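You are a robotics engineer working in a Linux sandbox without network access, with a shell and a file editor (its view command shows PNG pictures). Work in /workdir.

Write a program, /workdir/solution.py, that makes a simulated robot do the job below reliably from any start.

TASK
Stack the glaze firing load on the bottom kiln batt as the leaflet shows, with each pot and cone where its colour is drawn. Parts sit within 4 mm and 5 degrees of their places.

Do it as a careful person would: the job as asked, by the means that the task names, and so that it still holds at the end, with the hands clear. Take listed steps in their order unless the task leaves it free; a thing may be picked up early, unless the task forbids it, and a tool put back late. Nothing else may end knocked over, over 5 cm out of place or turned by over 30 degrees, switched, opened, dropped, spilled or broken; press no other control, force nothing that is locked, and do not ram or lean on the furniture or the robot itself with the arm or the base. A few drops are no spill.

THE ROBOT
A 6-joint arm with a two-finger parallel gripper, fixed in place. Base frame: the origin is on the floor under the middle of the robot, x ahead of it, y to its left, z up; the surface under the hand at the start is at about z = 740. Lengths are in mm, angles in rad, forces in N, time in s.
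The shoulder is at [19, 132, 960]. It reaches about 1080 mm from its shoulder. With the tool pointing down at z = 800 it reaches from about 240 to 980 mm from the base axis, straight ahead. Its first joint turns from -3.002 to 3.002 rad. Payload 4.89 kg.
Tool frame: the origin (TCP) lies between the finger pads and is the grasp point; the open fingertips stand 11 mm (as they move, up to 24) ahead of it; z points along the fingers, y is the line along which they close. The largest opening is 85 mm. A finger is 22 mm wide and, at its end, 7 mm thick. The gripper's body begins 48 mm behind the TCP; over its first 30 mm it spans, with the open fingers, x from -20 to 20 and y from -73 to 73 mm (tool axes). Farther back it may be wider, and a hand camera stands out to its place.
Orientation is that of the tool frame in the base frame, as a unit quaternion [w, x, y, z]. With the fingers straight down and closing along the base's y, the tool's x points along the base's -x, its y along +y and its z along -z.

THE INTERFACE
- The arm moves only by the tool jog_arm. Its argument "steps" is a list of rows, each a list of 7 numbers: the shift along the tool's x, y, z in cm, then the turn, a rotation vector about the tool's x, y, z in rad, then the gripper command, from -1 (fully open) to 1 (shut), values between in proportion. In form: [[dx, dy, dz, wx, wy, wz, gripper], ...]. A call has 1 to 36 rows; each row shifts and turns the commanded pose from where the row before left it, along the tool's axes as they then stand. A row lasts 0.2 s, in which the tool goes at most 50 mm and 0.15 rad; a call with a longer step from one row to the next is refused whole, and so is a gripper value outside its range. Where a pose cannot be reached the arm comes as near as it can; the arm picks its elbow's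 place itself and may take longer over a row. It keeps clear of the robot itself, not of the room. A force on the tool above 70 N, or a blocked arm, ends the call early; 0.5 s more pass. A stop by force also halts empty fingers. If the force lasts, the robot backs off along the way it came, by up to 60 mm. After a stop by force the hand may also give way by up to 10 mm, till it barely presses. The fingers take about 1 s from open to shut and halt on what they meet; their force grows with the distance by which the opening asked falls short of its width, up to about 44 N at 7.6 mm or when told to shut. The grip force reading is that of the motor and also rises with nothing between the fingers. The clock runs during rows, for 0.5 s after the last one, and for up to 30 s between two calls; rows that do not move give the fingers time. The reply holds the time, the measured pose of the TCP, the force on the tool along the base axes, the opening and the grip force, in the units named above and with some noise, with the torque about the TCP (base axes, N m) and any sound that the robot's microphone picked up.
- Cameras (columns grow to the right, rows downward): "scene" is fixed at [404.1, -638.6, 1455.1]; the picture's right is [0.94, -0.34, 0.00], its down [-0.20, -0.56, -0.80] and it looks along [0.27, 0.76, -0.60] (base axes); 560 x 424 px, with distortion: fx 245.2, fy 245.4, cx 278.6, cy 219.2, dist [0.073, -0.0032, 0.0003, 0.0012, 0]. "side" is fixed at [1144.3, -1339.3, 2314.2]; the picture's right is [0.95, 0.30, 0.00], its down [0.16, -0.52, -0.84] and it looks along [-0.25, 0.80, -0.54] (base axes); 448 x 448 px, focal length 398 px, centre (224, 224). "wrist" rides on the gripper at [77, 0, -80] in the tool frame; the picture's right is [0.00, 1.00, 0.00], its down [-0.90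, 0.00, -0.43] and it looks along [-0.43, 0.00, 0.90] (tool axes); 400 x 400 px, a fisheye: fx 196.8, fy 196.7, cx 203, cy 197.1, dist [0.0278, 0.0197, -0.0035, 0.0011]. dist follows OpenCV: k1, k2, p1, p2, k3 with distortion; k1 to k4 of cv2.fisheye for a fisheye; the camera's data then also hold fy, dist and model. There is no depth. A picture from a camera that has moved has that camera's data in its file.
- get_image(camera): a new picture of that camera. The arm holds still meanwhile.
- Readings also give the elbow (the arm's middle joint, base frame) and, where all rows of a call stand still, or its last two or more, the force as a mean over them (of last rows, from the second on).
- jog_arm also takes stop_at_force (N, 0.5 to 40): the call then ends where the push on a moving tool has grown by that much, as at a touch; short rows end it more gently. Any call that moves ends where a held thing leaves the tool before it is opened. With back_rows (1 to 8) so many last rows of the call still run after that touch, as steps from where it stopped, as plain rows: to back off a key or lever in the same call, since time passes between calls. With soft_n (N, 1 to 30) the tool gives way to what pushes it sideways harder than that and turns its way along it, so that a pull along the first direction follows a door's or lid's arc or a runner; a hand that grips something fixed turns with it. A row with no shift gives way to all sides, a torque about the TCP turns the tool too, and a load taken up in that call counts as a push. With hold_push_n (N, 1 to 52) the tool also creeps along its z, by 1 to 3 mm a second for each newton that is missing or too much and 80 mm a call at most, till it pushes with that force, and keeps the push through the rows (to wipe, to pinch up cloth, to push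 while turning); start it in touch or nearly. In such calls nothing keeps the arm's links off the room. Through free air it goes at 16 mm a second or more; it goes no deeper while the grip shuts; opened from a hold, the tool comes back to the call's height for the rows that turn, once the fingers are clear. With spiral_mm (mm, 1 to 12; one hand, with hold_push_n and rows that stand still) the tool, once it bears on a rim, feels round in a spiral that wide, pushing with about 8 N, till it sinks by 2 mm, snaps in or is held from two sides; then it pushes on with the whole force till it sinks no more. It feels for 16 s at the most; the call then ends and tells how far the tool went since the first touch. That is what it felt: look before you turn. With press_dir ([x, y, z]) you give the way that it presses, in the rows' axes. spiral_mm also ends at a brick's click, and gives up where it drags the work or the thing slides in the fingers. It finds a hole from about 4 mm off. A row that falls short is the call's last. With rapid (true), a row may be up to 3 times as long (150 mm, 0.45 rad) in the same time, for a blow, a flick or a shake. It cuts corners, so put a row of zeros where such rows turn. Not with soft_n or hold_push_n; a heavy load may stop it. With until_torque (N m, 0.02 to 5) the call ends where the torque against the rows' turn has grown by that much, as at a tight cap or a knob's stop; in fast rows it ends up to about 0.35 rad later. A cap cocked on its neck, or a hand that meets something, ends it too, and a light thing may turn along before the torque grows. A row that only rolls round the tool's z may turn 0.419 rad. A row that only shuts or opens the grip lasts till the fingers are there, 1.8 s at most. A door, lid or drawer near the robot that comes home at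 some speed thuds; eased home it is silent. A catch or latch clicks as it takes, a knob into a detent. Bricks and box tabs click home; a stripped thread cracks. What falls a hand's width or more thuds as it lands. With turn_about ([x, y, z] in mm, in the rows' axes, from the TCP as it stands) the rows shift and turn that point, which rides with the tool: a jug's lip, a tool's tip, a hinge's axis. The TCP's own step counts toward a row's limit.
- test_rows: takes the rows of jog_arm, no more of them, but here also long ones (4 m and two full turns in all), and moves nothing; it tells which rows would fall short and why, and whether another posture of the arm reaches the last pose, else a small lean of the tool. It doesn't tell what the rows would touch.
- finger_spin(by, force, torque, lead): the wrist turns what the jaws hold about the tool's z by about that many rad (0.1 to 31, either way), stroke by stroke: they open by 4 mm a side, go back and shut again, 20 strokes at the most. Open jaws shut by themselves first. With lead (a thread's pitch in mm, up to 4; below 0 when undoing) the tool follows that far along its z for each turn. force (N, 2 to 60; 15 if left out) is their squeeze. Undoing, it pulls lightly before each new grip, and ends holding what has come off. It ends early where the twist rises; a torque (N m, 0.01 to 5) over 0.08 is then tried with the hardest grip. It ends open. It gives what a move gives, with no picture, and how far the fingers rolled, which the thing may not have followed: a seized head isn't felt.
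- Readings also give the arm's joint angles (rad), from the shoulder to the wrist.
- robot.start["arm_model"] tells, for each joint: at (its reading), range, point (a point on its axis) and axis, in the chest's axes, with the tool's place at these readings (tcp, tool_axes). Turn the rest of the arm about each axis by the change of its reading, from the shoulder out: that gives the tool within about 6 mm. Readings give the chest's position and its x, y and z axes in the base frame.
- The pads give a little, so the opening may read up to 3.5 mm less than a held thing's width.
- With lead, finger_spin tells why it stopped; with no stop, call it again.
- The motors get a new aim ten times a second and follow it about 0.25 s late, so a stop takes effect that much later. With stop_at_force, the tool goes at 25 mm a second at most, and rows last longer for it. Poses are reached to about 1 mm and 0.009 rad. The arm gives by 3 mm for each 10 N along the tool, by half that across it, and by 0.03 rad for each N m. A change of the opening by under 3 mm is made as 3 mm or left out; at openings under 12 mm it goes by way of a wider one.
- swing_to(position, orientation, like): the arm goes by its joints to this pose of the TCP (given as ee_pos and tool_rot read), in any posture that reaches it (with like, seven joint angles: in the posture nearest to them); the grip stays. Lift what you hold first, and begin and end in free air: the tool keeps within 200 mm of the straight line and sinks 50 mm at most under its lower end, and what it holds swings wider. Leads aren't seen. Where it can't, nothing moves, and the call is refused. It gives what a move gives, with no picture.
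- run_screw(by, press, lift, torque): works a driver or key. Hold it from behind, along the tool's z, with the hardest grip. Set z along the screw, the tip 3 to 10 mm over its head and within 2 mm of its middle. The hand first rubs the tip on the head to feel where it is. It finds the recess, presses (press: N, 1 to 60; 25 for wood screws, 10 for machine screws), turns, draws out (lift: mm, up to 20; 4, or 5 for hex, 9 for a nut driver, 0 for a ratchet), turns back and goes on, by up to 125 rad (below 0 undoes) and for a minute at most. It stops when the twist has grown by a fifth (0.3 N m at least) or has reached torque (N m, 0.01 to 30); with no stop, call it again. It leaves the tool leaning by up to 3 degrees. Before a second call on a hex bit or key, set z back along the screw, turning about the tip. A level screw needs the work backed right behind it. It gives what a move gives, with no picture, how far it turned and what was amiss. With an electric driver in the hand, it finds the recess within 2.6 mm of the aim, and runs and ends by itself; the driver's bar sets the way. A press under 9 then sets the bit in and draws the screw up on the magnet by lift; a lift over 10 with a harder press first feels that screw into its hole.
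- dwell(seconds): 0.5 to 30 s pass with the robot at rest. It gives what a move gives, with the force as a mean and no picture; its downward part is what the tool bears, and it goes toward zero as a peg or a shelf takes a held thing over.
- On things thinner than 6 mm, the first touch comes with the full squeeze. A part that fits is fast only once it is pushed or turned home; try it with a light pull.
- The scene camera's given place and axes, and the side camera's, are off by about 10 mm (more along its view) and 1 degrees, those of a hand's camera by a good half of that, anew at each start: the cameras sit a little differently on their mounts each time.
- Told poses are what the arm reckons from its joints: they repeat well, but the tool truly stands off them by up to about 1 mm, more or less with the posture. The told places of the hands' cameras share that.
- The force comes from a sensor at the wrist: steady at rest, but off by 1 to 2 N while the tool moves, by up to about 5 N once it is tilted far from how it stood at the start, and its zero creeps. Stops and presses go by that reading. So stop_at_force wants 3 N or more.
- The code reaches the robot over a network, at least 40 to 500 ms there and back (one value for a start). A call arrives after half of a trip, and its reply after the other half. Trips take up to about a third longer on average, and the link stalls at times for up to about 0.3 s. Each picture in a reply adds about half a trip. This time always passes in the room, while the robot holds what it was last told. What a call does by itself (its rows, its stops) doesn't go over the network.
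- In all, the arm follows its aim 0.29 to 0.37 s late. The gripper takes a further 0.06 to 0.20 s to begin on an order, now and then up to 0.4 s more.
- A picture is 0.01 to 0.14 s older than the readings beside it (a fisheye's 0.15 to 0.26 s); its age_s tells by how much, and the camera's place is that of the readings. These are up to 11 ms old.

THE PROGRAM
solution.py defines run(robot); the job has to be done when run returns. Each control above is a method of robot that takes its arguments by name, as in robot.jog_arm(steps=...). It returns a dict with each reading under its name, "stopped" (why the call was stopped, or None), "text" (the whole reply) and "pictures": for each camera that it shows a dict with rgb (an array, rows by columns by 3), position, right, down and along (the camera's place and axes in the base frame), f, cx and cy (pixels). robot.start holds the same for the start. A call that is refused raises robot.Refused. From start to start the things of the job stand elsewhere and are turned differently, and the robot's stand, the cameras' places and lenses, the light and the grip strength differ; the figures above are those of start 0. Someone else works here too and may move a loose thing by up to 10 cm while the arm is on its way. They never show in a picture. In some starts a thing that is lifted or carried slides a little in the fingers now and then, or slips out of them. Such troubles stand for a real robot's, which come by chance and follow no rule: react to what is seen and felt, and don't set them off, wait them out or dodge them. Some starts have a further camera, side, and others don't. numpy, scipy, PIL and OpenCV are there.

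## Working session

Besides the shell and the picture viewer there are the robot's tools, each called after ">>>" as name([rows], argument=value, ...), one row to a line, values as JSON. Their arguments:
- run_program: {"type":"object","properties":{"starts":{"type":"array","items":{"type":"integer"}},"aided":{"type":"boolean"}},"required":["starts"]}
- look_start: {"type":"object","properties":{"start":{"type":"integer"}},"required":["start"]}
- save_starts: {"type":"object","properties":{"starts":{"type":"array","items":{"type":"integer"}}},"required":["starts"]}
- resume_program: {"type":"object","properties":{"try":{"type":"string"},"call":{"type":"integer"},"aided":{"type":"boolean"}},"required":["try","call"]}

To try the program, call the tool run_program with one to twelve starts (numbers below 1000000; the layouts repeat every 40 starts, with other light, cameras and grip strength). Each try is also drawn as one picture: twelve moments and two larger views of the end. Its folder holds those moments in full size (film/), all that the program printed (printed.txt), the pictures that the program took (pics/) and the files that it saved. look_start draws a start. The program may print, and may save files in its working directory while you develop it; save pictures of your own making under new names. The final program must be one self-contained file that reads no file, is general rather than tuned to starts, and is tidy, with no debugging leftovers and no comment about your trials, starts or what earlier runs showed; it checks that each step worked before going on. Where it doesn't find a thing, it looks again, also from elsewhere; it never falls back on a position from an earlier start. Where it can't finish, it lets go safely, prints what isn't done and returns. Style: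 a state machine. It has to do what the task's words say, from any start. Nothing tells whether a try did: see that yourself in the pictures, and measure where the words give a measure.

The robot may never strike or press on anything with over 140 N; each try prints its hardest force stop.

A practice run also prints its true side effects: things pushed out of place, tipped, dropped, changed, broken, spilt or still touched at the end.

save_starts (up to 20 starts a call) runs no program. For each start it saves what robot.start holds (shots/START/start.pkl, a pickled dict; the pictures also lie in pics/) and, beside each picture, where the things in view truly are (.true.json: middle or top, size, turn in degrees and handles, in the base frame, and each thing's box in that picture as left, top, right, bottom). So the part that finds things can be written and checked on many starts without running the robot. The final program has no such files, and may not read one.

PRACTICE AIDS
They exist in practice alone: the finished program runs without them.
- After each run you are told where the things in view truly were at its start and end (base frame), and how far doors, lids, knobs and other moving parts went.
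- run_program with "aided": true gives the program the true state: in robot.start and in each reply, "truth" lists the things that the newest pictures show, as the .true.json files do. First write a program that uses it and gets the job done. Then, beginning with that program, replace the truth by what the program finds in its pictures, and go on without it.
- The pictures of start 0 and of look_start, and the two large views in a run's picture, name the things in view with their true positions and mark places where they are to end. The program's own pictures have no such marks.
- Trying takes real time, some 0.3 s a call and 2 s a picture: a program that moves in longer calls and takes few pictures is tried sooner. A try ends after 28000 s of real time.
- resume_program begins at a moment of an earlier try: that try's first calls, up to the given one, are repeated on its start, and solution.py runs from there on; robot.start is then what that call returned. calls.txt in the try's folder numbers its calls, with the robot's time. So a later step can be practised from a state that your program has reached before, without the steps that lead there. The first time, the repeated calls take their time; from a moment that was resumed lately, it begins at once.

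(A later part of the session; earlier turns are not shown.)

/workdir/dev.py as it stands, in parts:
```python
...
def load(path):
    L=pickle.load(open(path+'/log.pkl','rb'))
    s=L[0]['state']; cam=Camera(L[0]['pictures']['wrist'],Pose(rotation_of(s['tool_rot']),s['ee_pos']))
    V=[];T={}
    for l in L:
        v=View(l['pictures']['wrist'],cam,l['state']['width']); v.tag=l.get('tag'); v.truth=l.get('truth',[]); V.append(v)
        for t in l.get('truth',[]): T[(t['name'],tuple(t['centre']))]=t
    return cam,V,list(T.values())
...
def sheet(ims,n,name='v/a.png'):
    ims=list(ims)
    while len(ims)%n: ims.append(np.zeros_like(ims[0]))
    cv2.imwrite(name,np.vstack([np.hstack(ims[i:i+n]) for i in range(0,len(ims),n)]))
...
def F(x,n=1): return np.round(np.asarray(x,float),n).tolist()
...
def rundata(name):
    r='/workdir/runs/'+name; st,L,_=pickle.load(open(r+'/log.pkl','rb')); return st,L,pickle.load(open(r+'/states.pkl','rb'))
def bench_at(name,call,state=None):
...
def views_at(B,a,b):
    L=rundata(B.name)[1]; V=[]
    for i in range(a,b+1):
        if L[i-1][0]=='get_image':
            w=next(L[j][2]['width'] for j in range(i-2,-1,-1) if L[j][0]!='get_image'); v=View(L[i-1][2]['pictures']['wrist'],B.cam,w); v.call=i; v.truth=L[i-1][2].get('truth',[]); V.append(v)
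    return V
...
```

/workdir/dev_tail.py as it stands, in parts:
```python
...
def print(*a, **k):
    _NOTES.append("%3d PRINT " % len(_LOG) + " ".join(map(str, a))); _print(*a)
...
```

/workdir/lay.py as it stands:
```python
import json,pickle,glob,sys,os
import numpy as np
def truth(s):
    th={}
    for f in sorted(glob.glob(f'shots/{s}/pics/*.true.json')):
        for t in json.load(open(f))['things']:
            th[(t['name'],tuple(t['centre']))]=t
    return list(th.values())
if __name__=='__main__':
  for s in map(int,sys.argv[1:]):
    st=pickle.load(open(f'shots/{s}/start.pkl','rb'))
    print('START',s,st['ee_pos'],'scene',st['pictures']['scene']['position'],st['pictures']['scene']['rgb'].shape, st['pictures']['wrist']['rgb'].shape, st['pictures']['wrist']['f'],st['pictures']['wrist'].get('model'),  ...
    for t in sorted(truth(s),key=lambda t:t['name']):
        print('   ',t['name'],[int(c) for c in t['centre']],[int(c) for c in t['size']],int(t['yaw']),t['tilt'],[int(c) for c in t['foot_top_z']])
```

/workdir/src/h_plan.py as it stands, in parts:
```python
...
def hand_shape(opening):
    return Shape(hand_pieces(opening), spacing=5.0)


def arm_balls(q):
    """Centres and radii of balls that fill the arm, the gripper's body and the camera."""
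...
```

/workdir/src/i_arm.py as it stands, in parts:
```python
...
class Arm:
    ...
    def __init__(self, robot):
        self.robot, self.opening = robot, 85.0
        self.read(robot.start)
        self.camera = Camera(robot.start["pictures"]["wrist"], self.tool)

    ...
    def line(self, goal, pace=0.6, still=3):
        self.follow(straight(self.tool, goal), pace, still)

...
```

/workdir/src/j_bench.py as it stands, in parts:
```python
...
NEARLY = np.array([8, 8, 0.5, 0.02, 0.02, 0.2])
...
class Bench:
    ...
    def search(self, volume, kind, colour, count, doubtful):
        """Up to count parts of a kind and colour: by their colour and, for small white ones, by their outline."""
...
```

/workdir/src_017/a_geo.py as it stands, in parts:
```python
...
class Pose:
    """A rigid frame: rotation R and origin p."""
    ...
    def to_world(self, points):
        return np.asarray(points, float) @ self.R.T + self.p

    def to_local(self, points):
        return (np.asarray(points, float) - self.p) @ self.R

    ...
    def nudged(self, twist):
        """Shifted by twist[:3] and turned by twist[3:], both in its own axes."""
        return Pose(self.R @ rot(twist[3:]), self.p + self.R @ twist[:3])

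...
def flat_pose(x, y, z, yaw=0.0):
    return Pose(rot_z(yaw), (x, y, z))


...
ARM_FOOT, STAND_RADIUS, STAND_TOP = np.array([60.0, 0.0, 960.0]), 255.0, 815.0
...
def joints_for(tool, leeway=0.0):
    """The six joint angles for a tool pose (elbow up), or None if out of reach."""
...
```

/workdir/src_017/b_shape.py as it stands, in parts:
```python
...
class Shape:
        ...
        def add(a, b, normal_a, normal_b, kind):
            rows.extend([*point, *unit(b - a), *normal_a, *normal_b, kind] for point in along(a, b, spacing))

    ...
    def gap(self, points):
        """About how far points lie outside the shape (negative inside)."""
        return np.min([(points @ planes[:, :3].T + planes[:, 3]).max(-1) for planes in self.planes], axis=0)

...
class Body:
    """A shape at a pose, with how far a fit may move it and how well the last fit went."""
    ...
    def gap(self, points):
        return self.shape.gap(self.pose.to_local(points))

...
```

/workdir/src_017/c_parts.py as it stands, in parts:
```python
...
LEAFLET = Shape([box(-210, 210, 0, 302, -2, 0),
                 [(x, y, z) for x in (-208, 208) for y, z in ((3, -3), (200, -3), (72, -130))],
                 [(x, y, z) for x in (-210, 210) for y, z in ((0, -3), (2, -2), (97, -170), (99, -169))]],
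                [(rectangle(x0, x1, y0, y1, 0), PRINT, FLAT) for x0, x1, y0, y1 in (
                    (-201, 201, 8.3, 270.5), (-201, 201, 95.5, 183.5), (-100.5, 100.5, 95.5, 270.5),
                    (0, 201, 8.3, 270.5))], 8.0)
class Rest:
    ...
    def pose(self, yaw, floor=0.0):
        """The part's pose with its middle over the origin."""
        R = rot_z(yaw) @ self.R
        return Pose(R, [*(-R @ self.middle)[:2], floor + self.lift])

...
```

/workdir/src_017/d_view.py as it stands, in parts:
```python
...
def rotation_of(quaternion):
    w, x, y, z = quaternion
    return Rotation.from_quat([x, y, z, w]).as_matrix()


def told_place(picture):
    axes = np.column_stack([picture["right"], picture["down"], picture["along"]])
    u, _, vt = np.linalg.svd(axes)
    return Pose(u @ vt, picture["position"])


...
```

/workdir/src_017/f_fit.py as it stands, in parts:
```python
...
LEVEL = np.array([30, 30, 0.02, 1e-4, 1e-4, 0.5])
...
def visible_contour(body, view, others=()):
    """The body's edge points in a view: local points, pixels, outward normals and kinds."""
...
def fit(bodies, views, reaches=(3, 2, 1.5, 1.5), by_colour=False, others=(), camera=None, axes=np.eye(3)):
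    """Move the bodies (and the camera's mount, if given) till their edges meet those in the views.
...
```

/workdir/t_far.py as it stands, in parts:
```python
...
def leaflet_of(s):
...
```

```bash
cd /workdir && export OMP_NUM_THREADS=1 OPENBLAS_NUM_THREADS=1 && cat > t_odd.py <<'E'
import pickle,glob,sys,re,os
for r in sys.argv[1:]:
    if not os.path.exists(r+'/log.pkl'): continue
    L=pickle.load(open(r+'/log.pkl','rb'))[1]; out=[]
    for i,(n,k,o) in enumerate(L):
        for l in o.get('text','').split('\n'):
            if re.search('leant|blocked|out of reach|heard|left the tool',l): out.append((i+1,l[:170]))
    print(r,len(out))
    for x in out[:8]: print('    ',*x)
E
python t_odd.py runs/018_*; grep -E "look ahead|plan drag|plan aside holder" runs/018_*/notes.txt | cut -c10-170
```

```text
runs/018_start1002 0
runs/018_start1003 17
     413 out of reach, approached as far as the arm can: row 10 (row 10: the arm would meet the robot's body; short by 4.0 mm and 0.087 rad)
     415 out of reach, approached as far as the arm can: row 9 (row 9: the arm would meet the robot's body; short by 2.0 mm and 0.07 rad)
     417 out of reach, approached as far as the arm can: row 2 (row 2: the arm would meet the robot's body; short by 7.0 mm and 0.052 rad)
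     418 out of reach, approached as far as the arm can: row 1 (row 1: the arm would meet the robot's body; short by 3.0 mm and 0.017 rad)
     419 out of reach, approached as far as the arm can: row 1 (row 1: the arm would meet the robot's body; short by 4.0 mm and 0.017 rad)
     420 out of reach, approached as far as the arm can: row 1 (row 1: the arm would meet the robot's body; short by 4.0 mm and 0.017 rad)
     421 out of reach, approached as far as the arm can: row 1 (row 1: the arm would meet the robot's body; short by 4.0 mm and 0.017 rad)
     422 out of reach, approached as far as the arm can: row 1 (row 1: the arm would meet the robot's body; short by 4.0 mm and 0.017 rad)
runs/018_start1008 1
     322 stopped in row 1: the held thing left the tool; the commanded pose is now the measured one
runs/018_start1015 0
runs/018_start1018 0
runs/018_start1021 1
     227 stopped in row 4: the held thing left the tool; the commanded pose is now the measured one
runs/018_start1026 2
     75 the upper arm leant on something, up to 11 N
     76 the upper arm leant on something, up to 9 N
runs/018_start1036 1
     79 stopped in row 1: the held thing left the tool; the commanded pose is now the measured one
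start1003/notes.txt:202  969 look ahead inf
start1003/notes.txt:202  981 plan aside holder 6.12 (2.00 None 0 7.00 -0.59 3.14 True 66.72 [0.17 1.22 0.77 2.29 1.05 2.13] <701.6 -243.1 749.0 y131.1 t0.0>)
start1003/notes.txt:202  987 plan drag 0.38 ([-36.00 0.00 11.00] <929.5 375.2 786.4 y37.7 t148.5> [0.21 1.14 0.95 2.59 1.34 2.75] <904.0 396.3 749.0 y76.2 t0.0>)
start1003/notes.txt:215 1064 look ahead 2.08
start1008/notes.txt:200  940 look ahead inf
start1008/notes.txt:200  941 plan aside holder inf None
start1008/notes.txt:200  962 plan drag 4.74 ([40.46 0.61 14.00] <952.5 410.1 788.9 y39.1 t142.8> [0.23 1.22 0.83 2.65 1.30 2.77] <958.5 411.6 749.0 y-159.4 t0.0>
start1008/notes.txt:213 1025 look ahead 4.37
start1008/notes.txt:213 1026 plan aside holder inf None
start1008/notes.txt:213 1026 plan drag inf None
start1015/notes.txt:193  878 look ahead inf
start1015/notes.txt:193  942 plan aside holder 9.08 (2.00 None 15 7.00 -0.59 0.00 True 66.72 [0.09 1.25 0.75 2.49 1.23 2.59] <653.1 -422.7 740.0 y86.0 t0.0>)
start1015/notes.txt:193  960 plan drag 0.52 ([36.00 0.00 11.00] <991.7 278.9 786.4 y23.9 t148.5> [0.11 1.20 0.81 2.55 1.41 2.88] <978.3 297.3 749.0 y-127.5 t0.0>
start1015/notes.txt:206 1052 look ahead 3.50
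start1018/notes.txt:196  923 look ahead inf
start1018/notes.txt:196  931 plan aside holder inf None
start1018/notes.txt:196  944 plan drag 3.18 ([36.00 -0.00 11.00] <402.8 932.4 785.9 y-110.2 t142.8> [1.06 1.26 0.77 2.67 1.47 -0.13] <423.9 930.6 749.0 y-144.8 t
start1018/notes.txt:210 1004 look ahead inf
start1018/notes.txt:210 1010 plan aside holder 7.57 (2.00 None 30 7.00 0.59 3.14 True 66.72 [1.06 1.21 0.85 2.66 1.51 -0.08] <771.5 473.6 749.0 y64.0 t0.0>)
start1018/notes.txt:210 1014 plan drag 3.34 ([36.00 0.00 11.00] <394.6 912.5 786.6 y-110.1 t154.2> [1.06 1.23 0.71 2.38 1.50 -0.14] <418.4 920.6 749.0 y-143.0 t0
start1018/notes.txt:223 1079 look ahead 5.89
start1018/notes.txt:223 1088 plan aside holder 5.74 (2.00 None 42 7.00 -0.42 0.00 False 42.00 [1.14 1.26 0.63 2.25 1.80 -2.60] <98.6 724.2 740.0 y-121.2 t0.0>)
start1018/notes.txt:236 1154 look ahead 0.63
start1021/notes.txt:194  932 look ahead inf
start1021/notes.txt:194  940 plan aside holder inf None
start1021/notes.txt:194  956 plan drag 3.52 ([-36.83 3.19 13.00] <937.2 468.8 787.9 y35.3 t142.8> [0.31 1.26 0.76 2.64 1.39 2.90] <920.5 489.2 749.0 y72.4 t0.0>)
start1021/notes.txt:207 1037 look ahead inf
start1021/notes.txt:207 1042 plan aside holder 6.22 (2.00 None 0 7.00 -0.59 3.14 True 66.72 [0.32 1.24 0.79 2.56 1.30 2.71] <630.4 -313.6 740.0 y-28.8 t0.0>)
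start1021/notes.txt:207 1052 plan drag 1.81 ([-36.00 0.00 11.00] <908.5 455.7 786.6 y-166.1 t154.2> [0.37 1.21 0.75 2.41 1.62 0.11] <897.7 474.4 749.0 y65.3 t0.0
start1021/notes.txt:220 1115 look ahead inf
start1021/notes.txt:220 1122 plan aside holder 5.31 (2.00 None 0 7.00 -0.42 3.14 True 48.88 [0.30 1.24 0.65 2.17 1.25 2.29] <630.4 -313.6 740.0 y-28.8 t0.0>)
start1021/notes.txt:235 1178 look ahead 2.06
start1026/notes.txt:206  888 look ahead inf
start1026/notes.txt:206  894 plan aside holder inf None
start1026/notes.txt:206  901 plan drag 1.05 ([-36.00 0.00 11.00] <964.3 384.8 785.9 y37.5 t142.8> [0.20 1.23 0.82 2.65 1.30 2.77] <942.8 407.1 749.0 y72.9 t0.0>)
start1026/notes.txt:219  954 look ahead inf
start1026/notes.txt:219  965 plan aside holder 8.38 (2.00 None -42 7.00 -0.42 3.14 True 48.88 [0.16 1.24 0.63 2.09 1.21 2.11] <598.5 478.1 740.0 y-166.6 t0.0>)
start1026/notes.txt:233 1076 look ahead 0.69
start1036/notes.txt:216  980 look ahead inf
start1036/notes.txt:216  989 plan aside holder inf None
start1036/notes.txt:216  996 plan drag 0.82 ([-36.00 0.00 11.00] <995.5 275.7 785.9 y30.8 t142.8> [0.08 1.21 0.87 2.67 1.30 2.77] <965.7 303.2 749.0 y84.4 t0.0>)
start1036/notes.txt:229 1069 look ahead inf
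start1036/notes.txt:229 1083 plan aside holder 6.64 (2.00 None 0 7.00 0.59 0.00 True 57.41 [0.04 1.25 0.66 2.07 1.00 -1.29] <683.1 -365.2 740.0 y-30.4 t0.0>)
start1036/notes.txt:229 1091 plan drag 0.47 ([-36.00 0.00 11.00] <961.4 270.1 786.4 y-177.7 t148.5> [0.17 1.13 0.97 2.65 1.64 0.11] <937.6 293.0 749.0 y71.8 t0.0
start1036/notes.txt:243 1155 look ahead 2.07
```

```bash
cd /workdir && export OMP_NUM_THREADS=1 OPENBLAS_NUM_THREADS=1 && cat > t.py <<'E'
from dev import *
for name in ('018_start1026','018_start1008'):
    st,L,S=rundata(name); last=None; print(name)
    for i,(n,k,o) in enumerate(L):
        t=[(t['centre'],t['yaw'],t['tilt'],t['foot_top_z']) for t in o.get('truth',[]) if 'leaflet' in t['name']] if n=='get_image' else None
        if t and t!=last: print('  ',i+1,t); last=t
    B=bench_at(name,70); lf=B.leaflet; print('   model',F(lf.pose.p),F(np.degrees(lf.pose.yaw)),F(np.degrees(lf.pose.tilt)),'top',F(lf.top), 'page middle',F(lf.pose.to_world((0,151,0))))
    skin=lf.pose.to_world(lf.shape.skin); tree=cKDTree(skin); out=[]
    tool=None
    for i,(n,k,o) in enumerate(L):
        if n!='jog_arm': continue
        if tool is not None:
            worst=(1e9,)
            for r in k['steps']:
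                tool=tool.nudged(np.r_[np.array(r[:3])*10,r[3:6]]); q=joints_for(tool,0.3)
                if q is None: continue
                c,rad=arm_balls(q); d,ix=tree.query(c); j=(d-rad).argmin(); h=lf.gap(tool.to_world(hand_shape(round(o['width'])).skin)).min()
                worst=min(worst,(round(min(d[j]-rad[j],h),1),i+1,int(j) if d[j]-rad[j]<h else 'hand',round(d[j],1),F(lf.pose.to_local(skin[ix[j]]),0),F(q,2)))
            out.append(worst)
        tool=Pose(rotation_of(o['tool_rot']),o['ee_pos'])
    for w in sorted(out)[:10]: print('    ',w)
E
python t.py; sed -n '/== LOCATE/,$p' runs/018_start1026/notes.txt | head -5; grep -n "^ *7[0-9] " runs/018_start1026/notes.txt | cut -c1-220
```

```text
018_start1026
   model [601.9, 53.9, 743.6] 98.6 60.0 top 1005.1 page middle [527.2, 42.6, 874.3]
     (np.float64(3.6), 75, 20, np.float64(80.6), [-109.0, 302.0, 0.0], [-0.57, 1.25, 0.83, 2.7, 1.23, 2.7])
     (np.float64(4.0), 224, 21, np.float64(82.0), [174.0, 302.0, 0.0], [0.16, 1.25, 0.62, 2.08, 1.2, 2.11])
     (np.float64(5.1), 87, 20, np.float64(82.1), [-85.0, 302.0, 0.0], [-0.52, 1.24, 0.87, 2.79, 1.4, 2.94])
     (np.float64(5.1), 223, 21, np.float64(83.1), [174.0, 302.0, 0.0], [0.16, 1.25, 0.63, 2.09, 1.21, 2.11])
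     (np.float64(5.6), 88, 35, np.float64(74.1), [-210.0, 302.0, 0.0], [-0.52, 1.24, 0.87, 2.78, 1.41, 2.94])
     (np.float64(7.4), 225, 21, np.float64(85.4), [174.0, 302.0, 0.0], [0.16, 1.24, 0.63, 2.08, 1.2, 2.11])
     (np.float64(7.5), 89, 35, np.float64(76.0), [-210.0, 302.0, 0.0], [-0.52, 1.23, 0.87, 2.78, 1.41, 2.94])
     (np.float64(9.2), 76, 20, np.float64(86.2), [-101.0, 302.0, 0.0], [-0.57, 1.24, 0.84, 2.69, 1.23, 2.7])
     (np.float64(12.9), 211, 21, np.float64(90.9), [182.0, 302.0, 0.0], [0.2, 1.23, 0.82, 2.65, 1.3, 2.77])
     (np.float64(15.9), 226, 21, np.float64(93.9), [174.0, 302.0, 0.0], [0.16, 1.22, 0.61, 2.04, 1.2, 2.11])
018_start1008
   model [634.5, 124.8, 743.6] 90.3 60.0 top 1005.1 page middle [559.0, 124.4, 874.3]
     (np.float64(2.8), 244, 34, np.float64(71.4), [12.0, 302.0, 0.0], [0.28, 1.24, 0.69, 2.35, 1.54, -0.07])
     (np.float64(3.0), 205, 34, np.float64(71.7), [-12.0, 302.0, 0.0], [0.23, 1.22, 0.83, 2.65, 1.3, 2.77])
     (np.float64(3.1), 243, 34, np.float64(71.8), [12.0, 302.0, 0.0], [0.28, 1.24, 0.7, 2.35, 1.54, -0.07])
     (np.float64(5.4), 245, 34, np.float64(74.0), [12.0, 302.0, 0.0], [0.28, 1.24, 0.69, 2.35, 1.54, -0.07])
     (np.float64(5.6), 206, 35, np.float64(74.2), [-12.0, 302.0, 0.0], [0.23, 1.21, 0.86, 2.66, 1.31, 2.77])
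     (np.float64(7.3), 318, 33, np.float64(76.1), [-4.0, 302.0, 0.0], [0.25, 1.27, 0.43, 1.58, 1.49, 0.37])
     (np.float64(8.8), 306, 33, np.float64(77.5), [4.0, 302.0, -0.0], [0.27, 1.26, 0.44, 1.59, 1.53, 0.26])
     (np.float64(9.4), 319, 33, np.float64(78.1), [-4.0, 302.0, 0.0], [0.25, 1.26, 0.44, 1.59, 1.49, 0.36])
     (np.float64(10.4), 305, 33, np.float64(79.2), [4.0, 302.0, -0.0], [0.27, 1.26, 0.45, 1.6, 1.53, 0.26])
     (np.float64(12.6), 307, 33, np.float64(81.3), [4.0, 302.0, -0.0], [0.27, 1.25, 0.46, 1.6, 1.54, 0.27])
 45  182 == LOCATE
 47  212 locate [0.33 0.41 0.00] 0.75 0.92 95 (0.85 0.90 0.78 0.97 0.97 0.98)
 47  212 == PICK
 50  220 gripped <-1.0 -1.3 -0.1 y0.3 t0.6> [0.10 0.20 0.30] 50.80 21.70
 52  225 == CARRY
68: 70  291 == CHECK
69: 71  292 track batt <-0.1 0.2 -0.0 y0.0 t0.0> 0.83 272
70: 71  292 check <1.3 -0.2 -0.0 y-41.8 t0.0> 0.73 95
71: 71  292 == CHOOSE
72: 71  293 plan step 2: white setter at [0.0, -36.0] on the batt <990.1 -333.8 749.0 y104.1 t0.0> 3.59 (2.00 None 0.00 7.00 -0.70 [-0.57 1.25 0.83 2.70 1.23 2.70])
73: 71  293 == LOCATE
74: 73  300 locate [-0.20 0.07 0.00] 0.79 0.81 72 (0.89)
75: 73  300 == PICK
76: 75 PRINT pick: the hand didn't get down to the setter freely
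77: 75  306 == RECOVER
78: 76  308 == SEEK
```

```bash
cd /workdir && export OMP_NUM_THREADS=1 OPENBLAS_NUM_THREADS=1 && cat > t.py <<'E'
from dev import *
name='018_start1008'; st,L,S=rundata(name); B=bench_at(name,70); lf=B.leaflet
for v in views_at(B,1,len(L)):
    b=Body(LEAFLET,lf.pose,LEVEL,'white'); n=len(visible_contour(b,v,[])[0])
    if n>150:
        fit([b],[v],(1.5,)); s0=b.support
        b=Body(LEAFLET,lf.pose,NEARLY,'white'); fit([b],[v],(12,8,5,3,2,1.5))
        print(v.call,n,F(s0,2),F(b.support,2),F(b.pose.p-lf.pose.p),F(np.degrees(b.pose.yaw-lf.pose.yaw)))
E
python t.py | awk 'NR%2==0' | cut -c1-100 | head -70
```

```text
5 642 0.5 0.56 [0.9, -0.0, 1.4] 0.1
9 532 0.41 0.38 [2.0, 2.4, 1.8] 0.3
13 344 0.52 0.52 [0.2, -0.2, 0.7] 0.2
17 157 0.59 0.38 [6.2, -2.2, -2.1] -2.2
25 298 0.56 0.63 [-0.1, 0.1, 0.8] 0.1
125 319 0.41 0.45 [-0.2, -0.4, 0.1] 0.3
174 160 0.63 0.58 [4.2, -0.1, -8.9] 0.2
178 165 0.59 0.53 [10.1, -2.3, -2.9] -1.9
235 169 0.52 0.53 [6.0, -0.6, -3.7] 0.5
295 166 0.57 0.51 [7.9, -4.0, -1.3] -1.0
368 157 0.45 0.38 [-6.8, -3.2, -3.8] -1.9
413 178 0.47 0.53 [-2.8, 1.5, -0.7] -1.1
427 153 0.45 0.5 [-3.4, 0.6, 0.5] 0.8
447 178 0.48 0.51 [14.8, 10.0, 4.4] 2.5
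467 245 0.39 0.31 [-5.7, -1.7, -1.0] -1.6
518 179 0.4 0.53 [7.0, -5.7, -1.1] 0.9
526 235 0.62 0.38 [6.3, -1.1, 2.5] -1.6
```

View /workdir/runs/018_start1008/film.png

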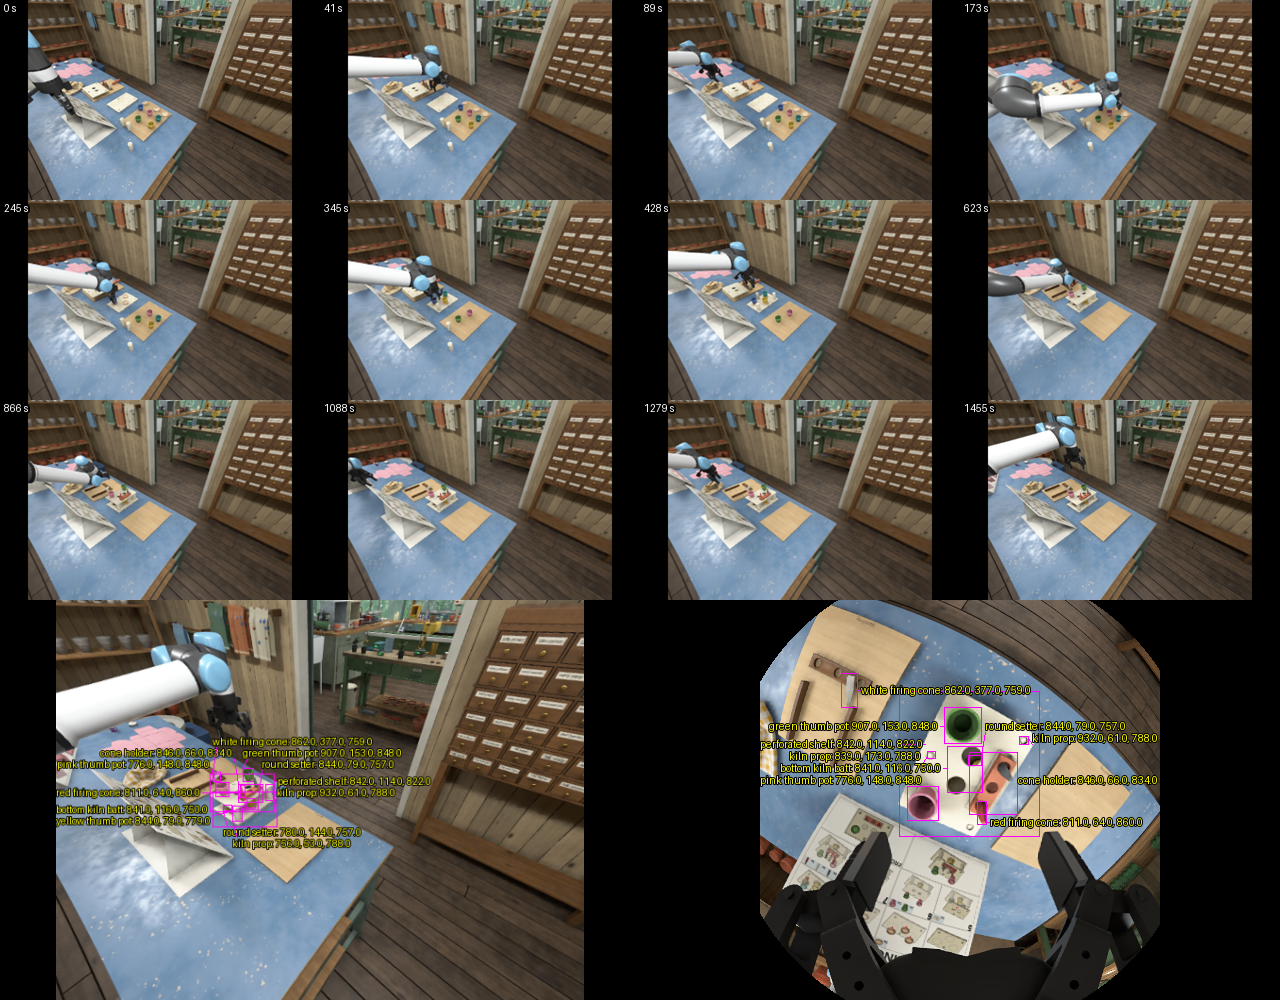

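```bash
cd /workdir && export OMP_NUM_THREADS=1 OPENBLAS_NUM_THREADS=1 && python - <<'E'
import cv2,glob,numpy as np
fs=sorted(glob.glob('runs/018_start1008/film/*.png')); print(fs)
ims=[cv2.resize(cv2.imread(fs[i])[60:260,40:340],None,fx=2.2,fy=2.2,interpolation=cv2.INTER_CUBIC) for i in (0,8,9,11)]
p='runs/018_start1008/pics/000_'; a=[cv2.imread(p+n+'.png') for n in('scene','side')]; a=[cv2.resize(x,(660,440)) if x is not None else np.zeros((440,660,3),np.uint8) for x in a]
cv2.imwrite('v/a.png',np.vstack([np.hstack(ims[:2]),np.hstack(ims[2:]),np.hstack(a)]))
E
grep -n "== SURVEY" runs/018_start1008/notes.txt; python - <<'E'
import glob,json,collections
C=collections.defaultdict(set)
for s in range(40):
    for f in glob.glob(f'/workdir/shots/{s}/pics/*.true.json'):
        for t in json.load(open(f))['things']: C[t['name']].add(s)
for k,v in C.items(): print(k,len(v),sorted(v)[:8] if len(v)<30 else '')
E
```

```text
['runs/018_start1008/film/00_0s.png', 'runs/018_start1008/film/01_41s.png', 'runs/018_start1008/film/02_89s.png', 'runs/018_start1008/film/03_173s.png', 'runs/018_start1008/film/04_245s.png', 'runs/018_start1008/film/05_345s.png', 'runs/018_start1008/film/06_428s.png', 'runs/018_start1008/film/07_623s.png', 'runs/018_start1008/film/08_866s.png', 'runs/018_start1008/film/09_1088s.png', 'runs/018_start1008/film/10_1279s.png', 'runs/018_start1008/film/11_1455s.png']
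7: 25   73 == SURVEY
388:356 1734 == SURVEY
392:376 1837 == SURVEY
419:417 2085 == SURVEY
435:451 2190 == SURVEY
439:471 2257 == SURVEY
454:502 2360 == SURVEY
bottom kiln batt 40 
kiln prop 40 
round setter 40 
blue thumb pot 40 
yellow thumb pot 40 
teal thumb pot 40 
pink thumb pot 40 
green thumb pot 40 
perforated shelf 40 
cone holder 40 
red firing cone 40 
white firing cone 40 
```

View /workdir/v/a.png

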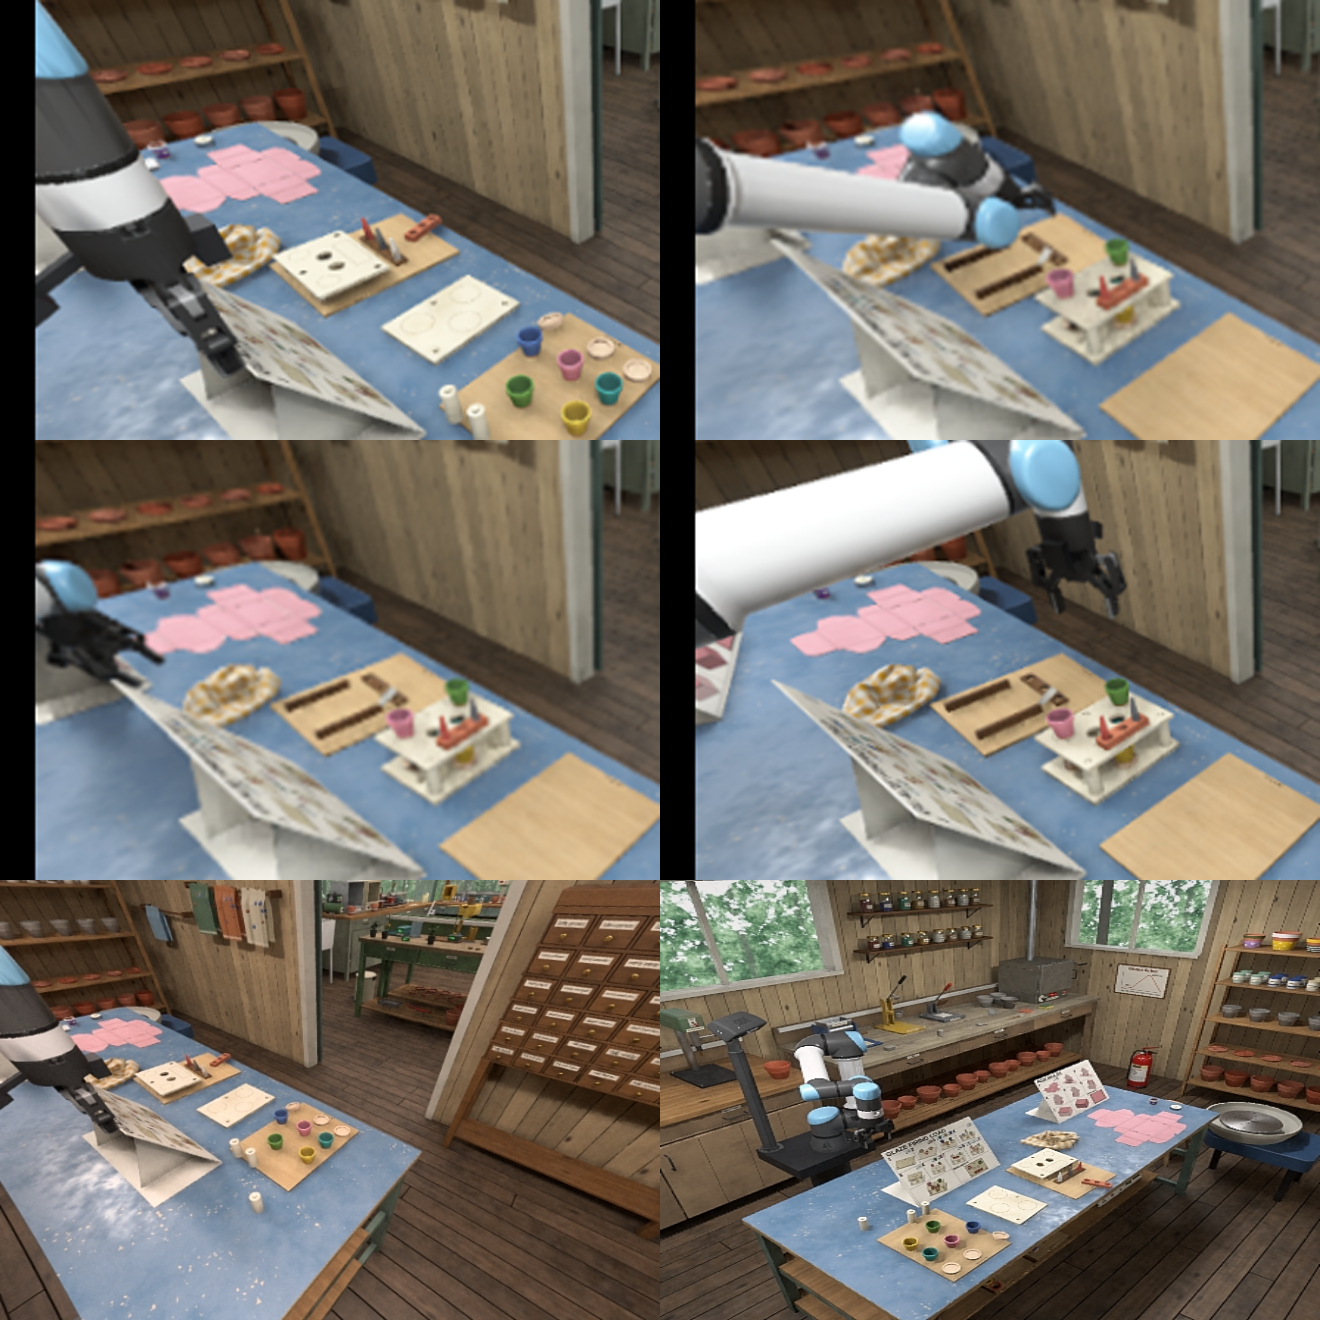

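```bash
cd /workdir && export OMP_NUM_THREADS=1 OPENBLAS_NUM_THREADS=1 && cat > t_top.py <<'E'
from t_far import *
ims=[]
for s in range(int(sys.argv[1]),int(sys.argv[2])):
    st=pickle.load(open(f'shots/{s}/start.pkl','rb')); lp,known=leaflet_of(s); A=flat_pose(lp[0],lp[1],0,np.radians(lp[2]))
    P=st['pictures'].get('side') or st['pictures']['scene']
    xs,ys=np.meshgrid(np.arange(-1100,1100,5.),np.arange(550,-550,-5.)); pts=A.to_world(np.stack([xs,ys,np.full_like(xs,742)],-1).reshape(-1,3))
    R=np.array([P['right'],P['down'],P['along']]); x=(pts-P['position'])@R.T
    K=np.array([[P['f'],0,P['cx']],[0,P.get('fy',P['f']),P['cy']],[0,0,1.]]); d=np.array(P.get('dist',[0]*5),float)
    px=(cv2.fisheye.projectPoints(x[None],np.zeros(3),np.zeros(3),K,d[:4])[0] if P.get('model')=='fisheye' else cv2.projectPoints(x,np.zeros(3),np.zeros(3),K,d)[0]).reshape(*xs.shape,2).astype(np.float32)
    im=cv2.remap(np.ascontiguousarray(P['rgb'][:,:,::-1]).astype(np.uint8),px[...,0],px[...,1],cv2.INTER_LINEAR)
    for X in (-550,550): cv2.line(im,((X+1100)//5,0),((X+1100)//5,220),(0,0,255),1)
    cv2.circle(im,tuple(((A.to_local(ARM_FOOT)[:2]*[1,-1]+[1100,550])/5).astype(int)),5,(0,255,255),-1)
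    cv2.putText(im,f"{s}{'' if known else '?'}",(5,20),0,.7,(0,255,0),2); ims.append(im)
sheet(ims,4,sys.argv[3])
E
python t_top.py 0 20 v/a.png; python t_top.py 20 40 v/b.png; ls -la v/a.png v/b.png
```

```text
-rw-r--r-- 1 agent agent 2762077 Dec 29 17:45 v/a.png
-rw-r--r-- 1 agent agent 2893221 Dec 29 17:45 v/b.png
```

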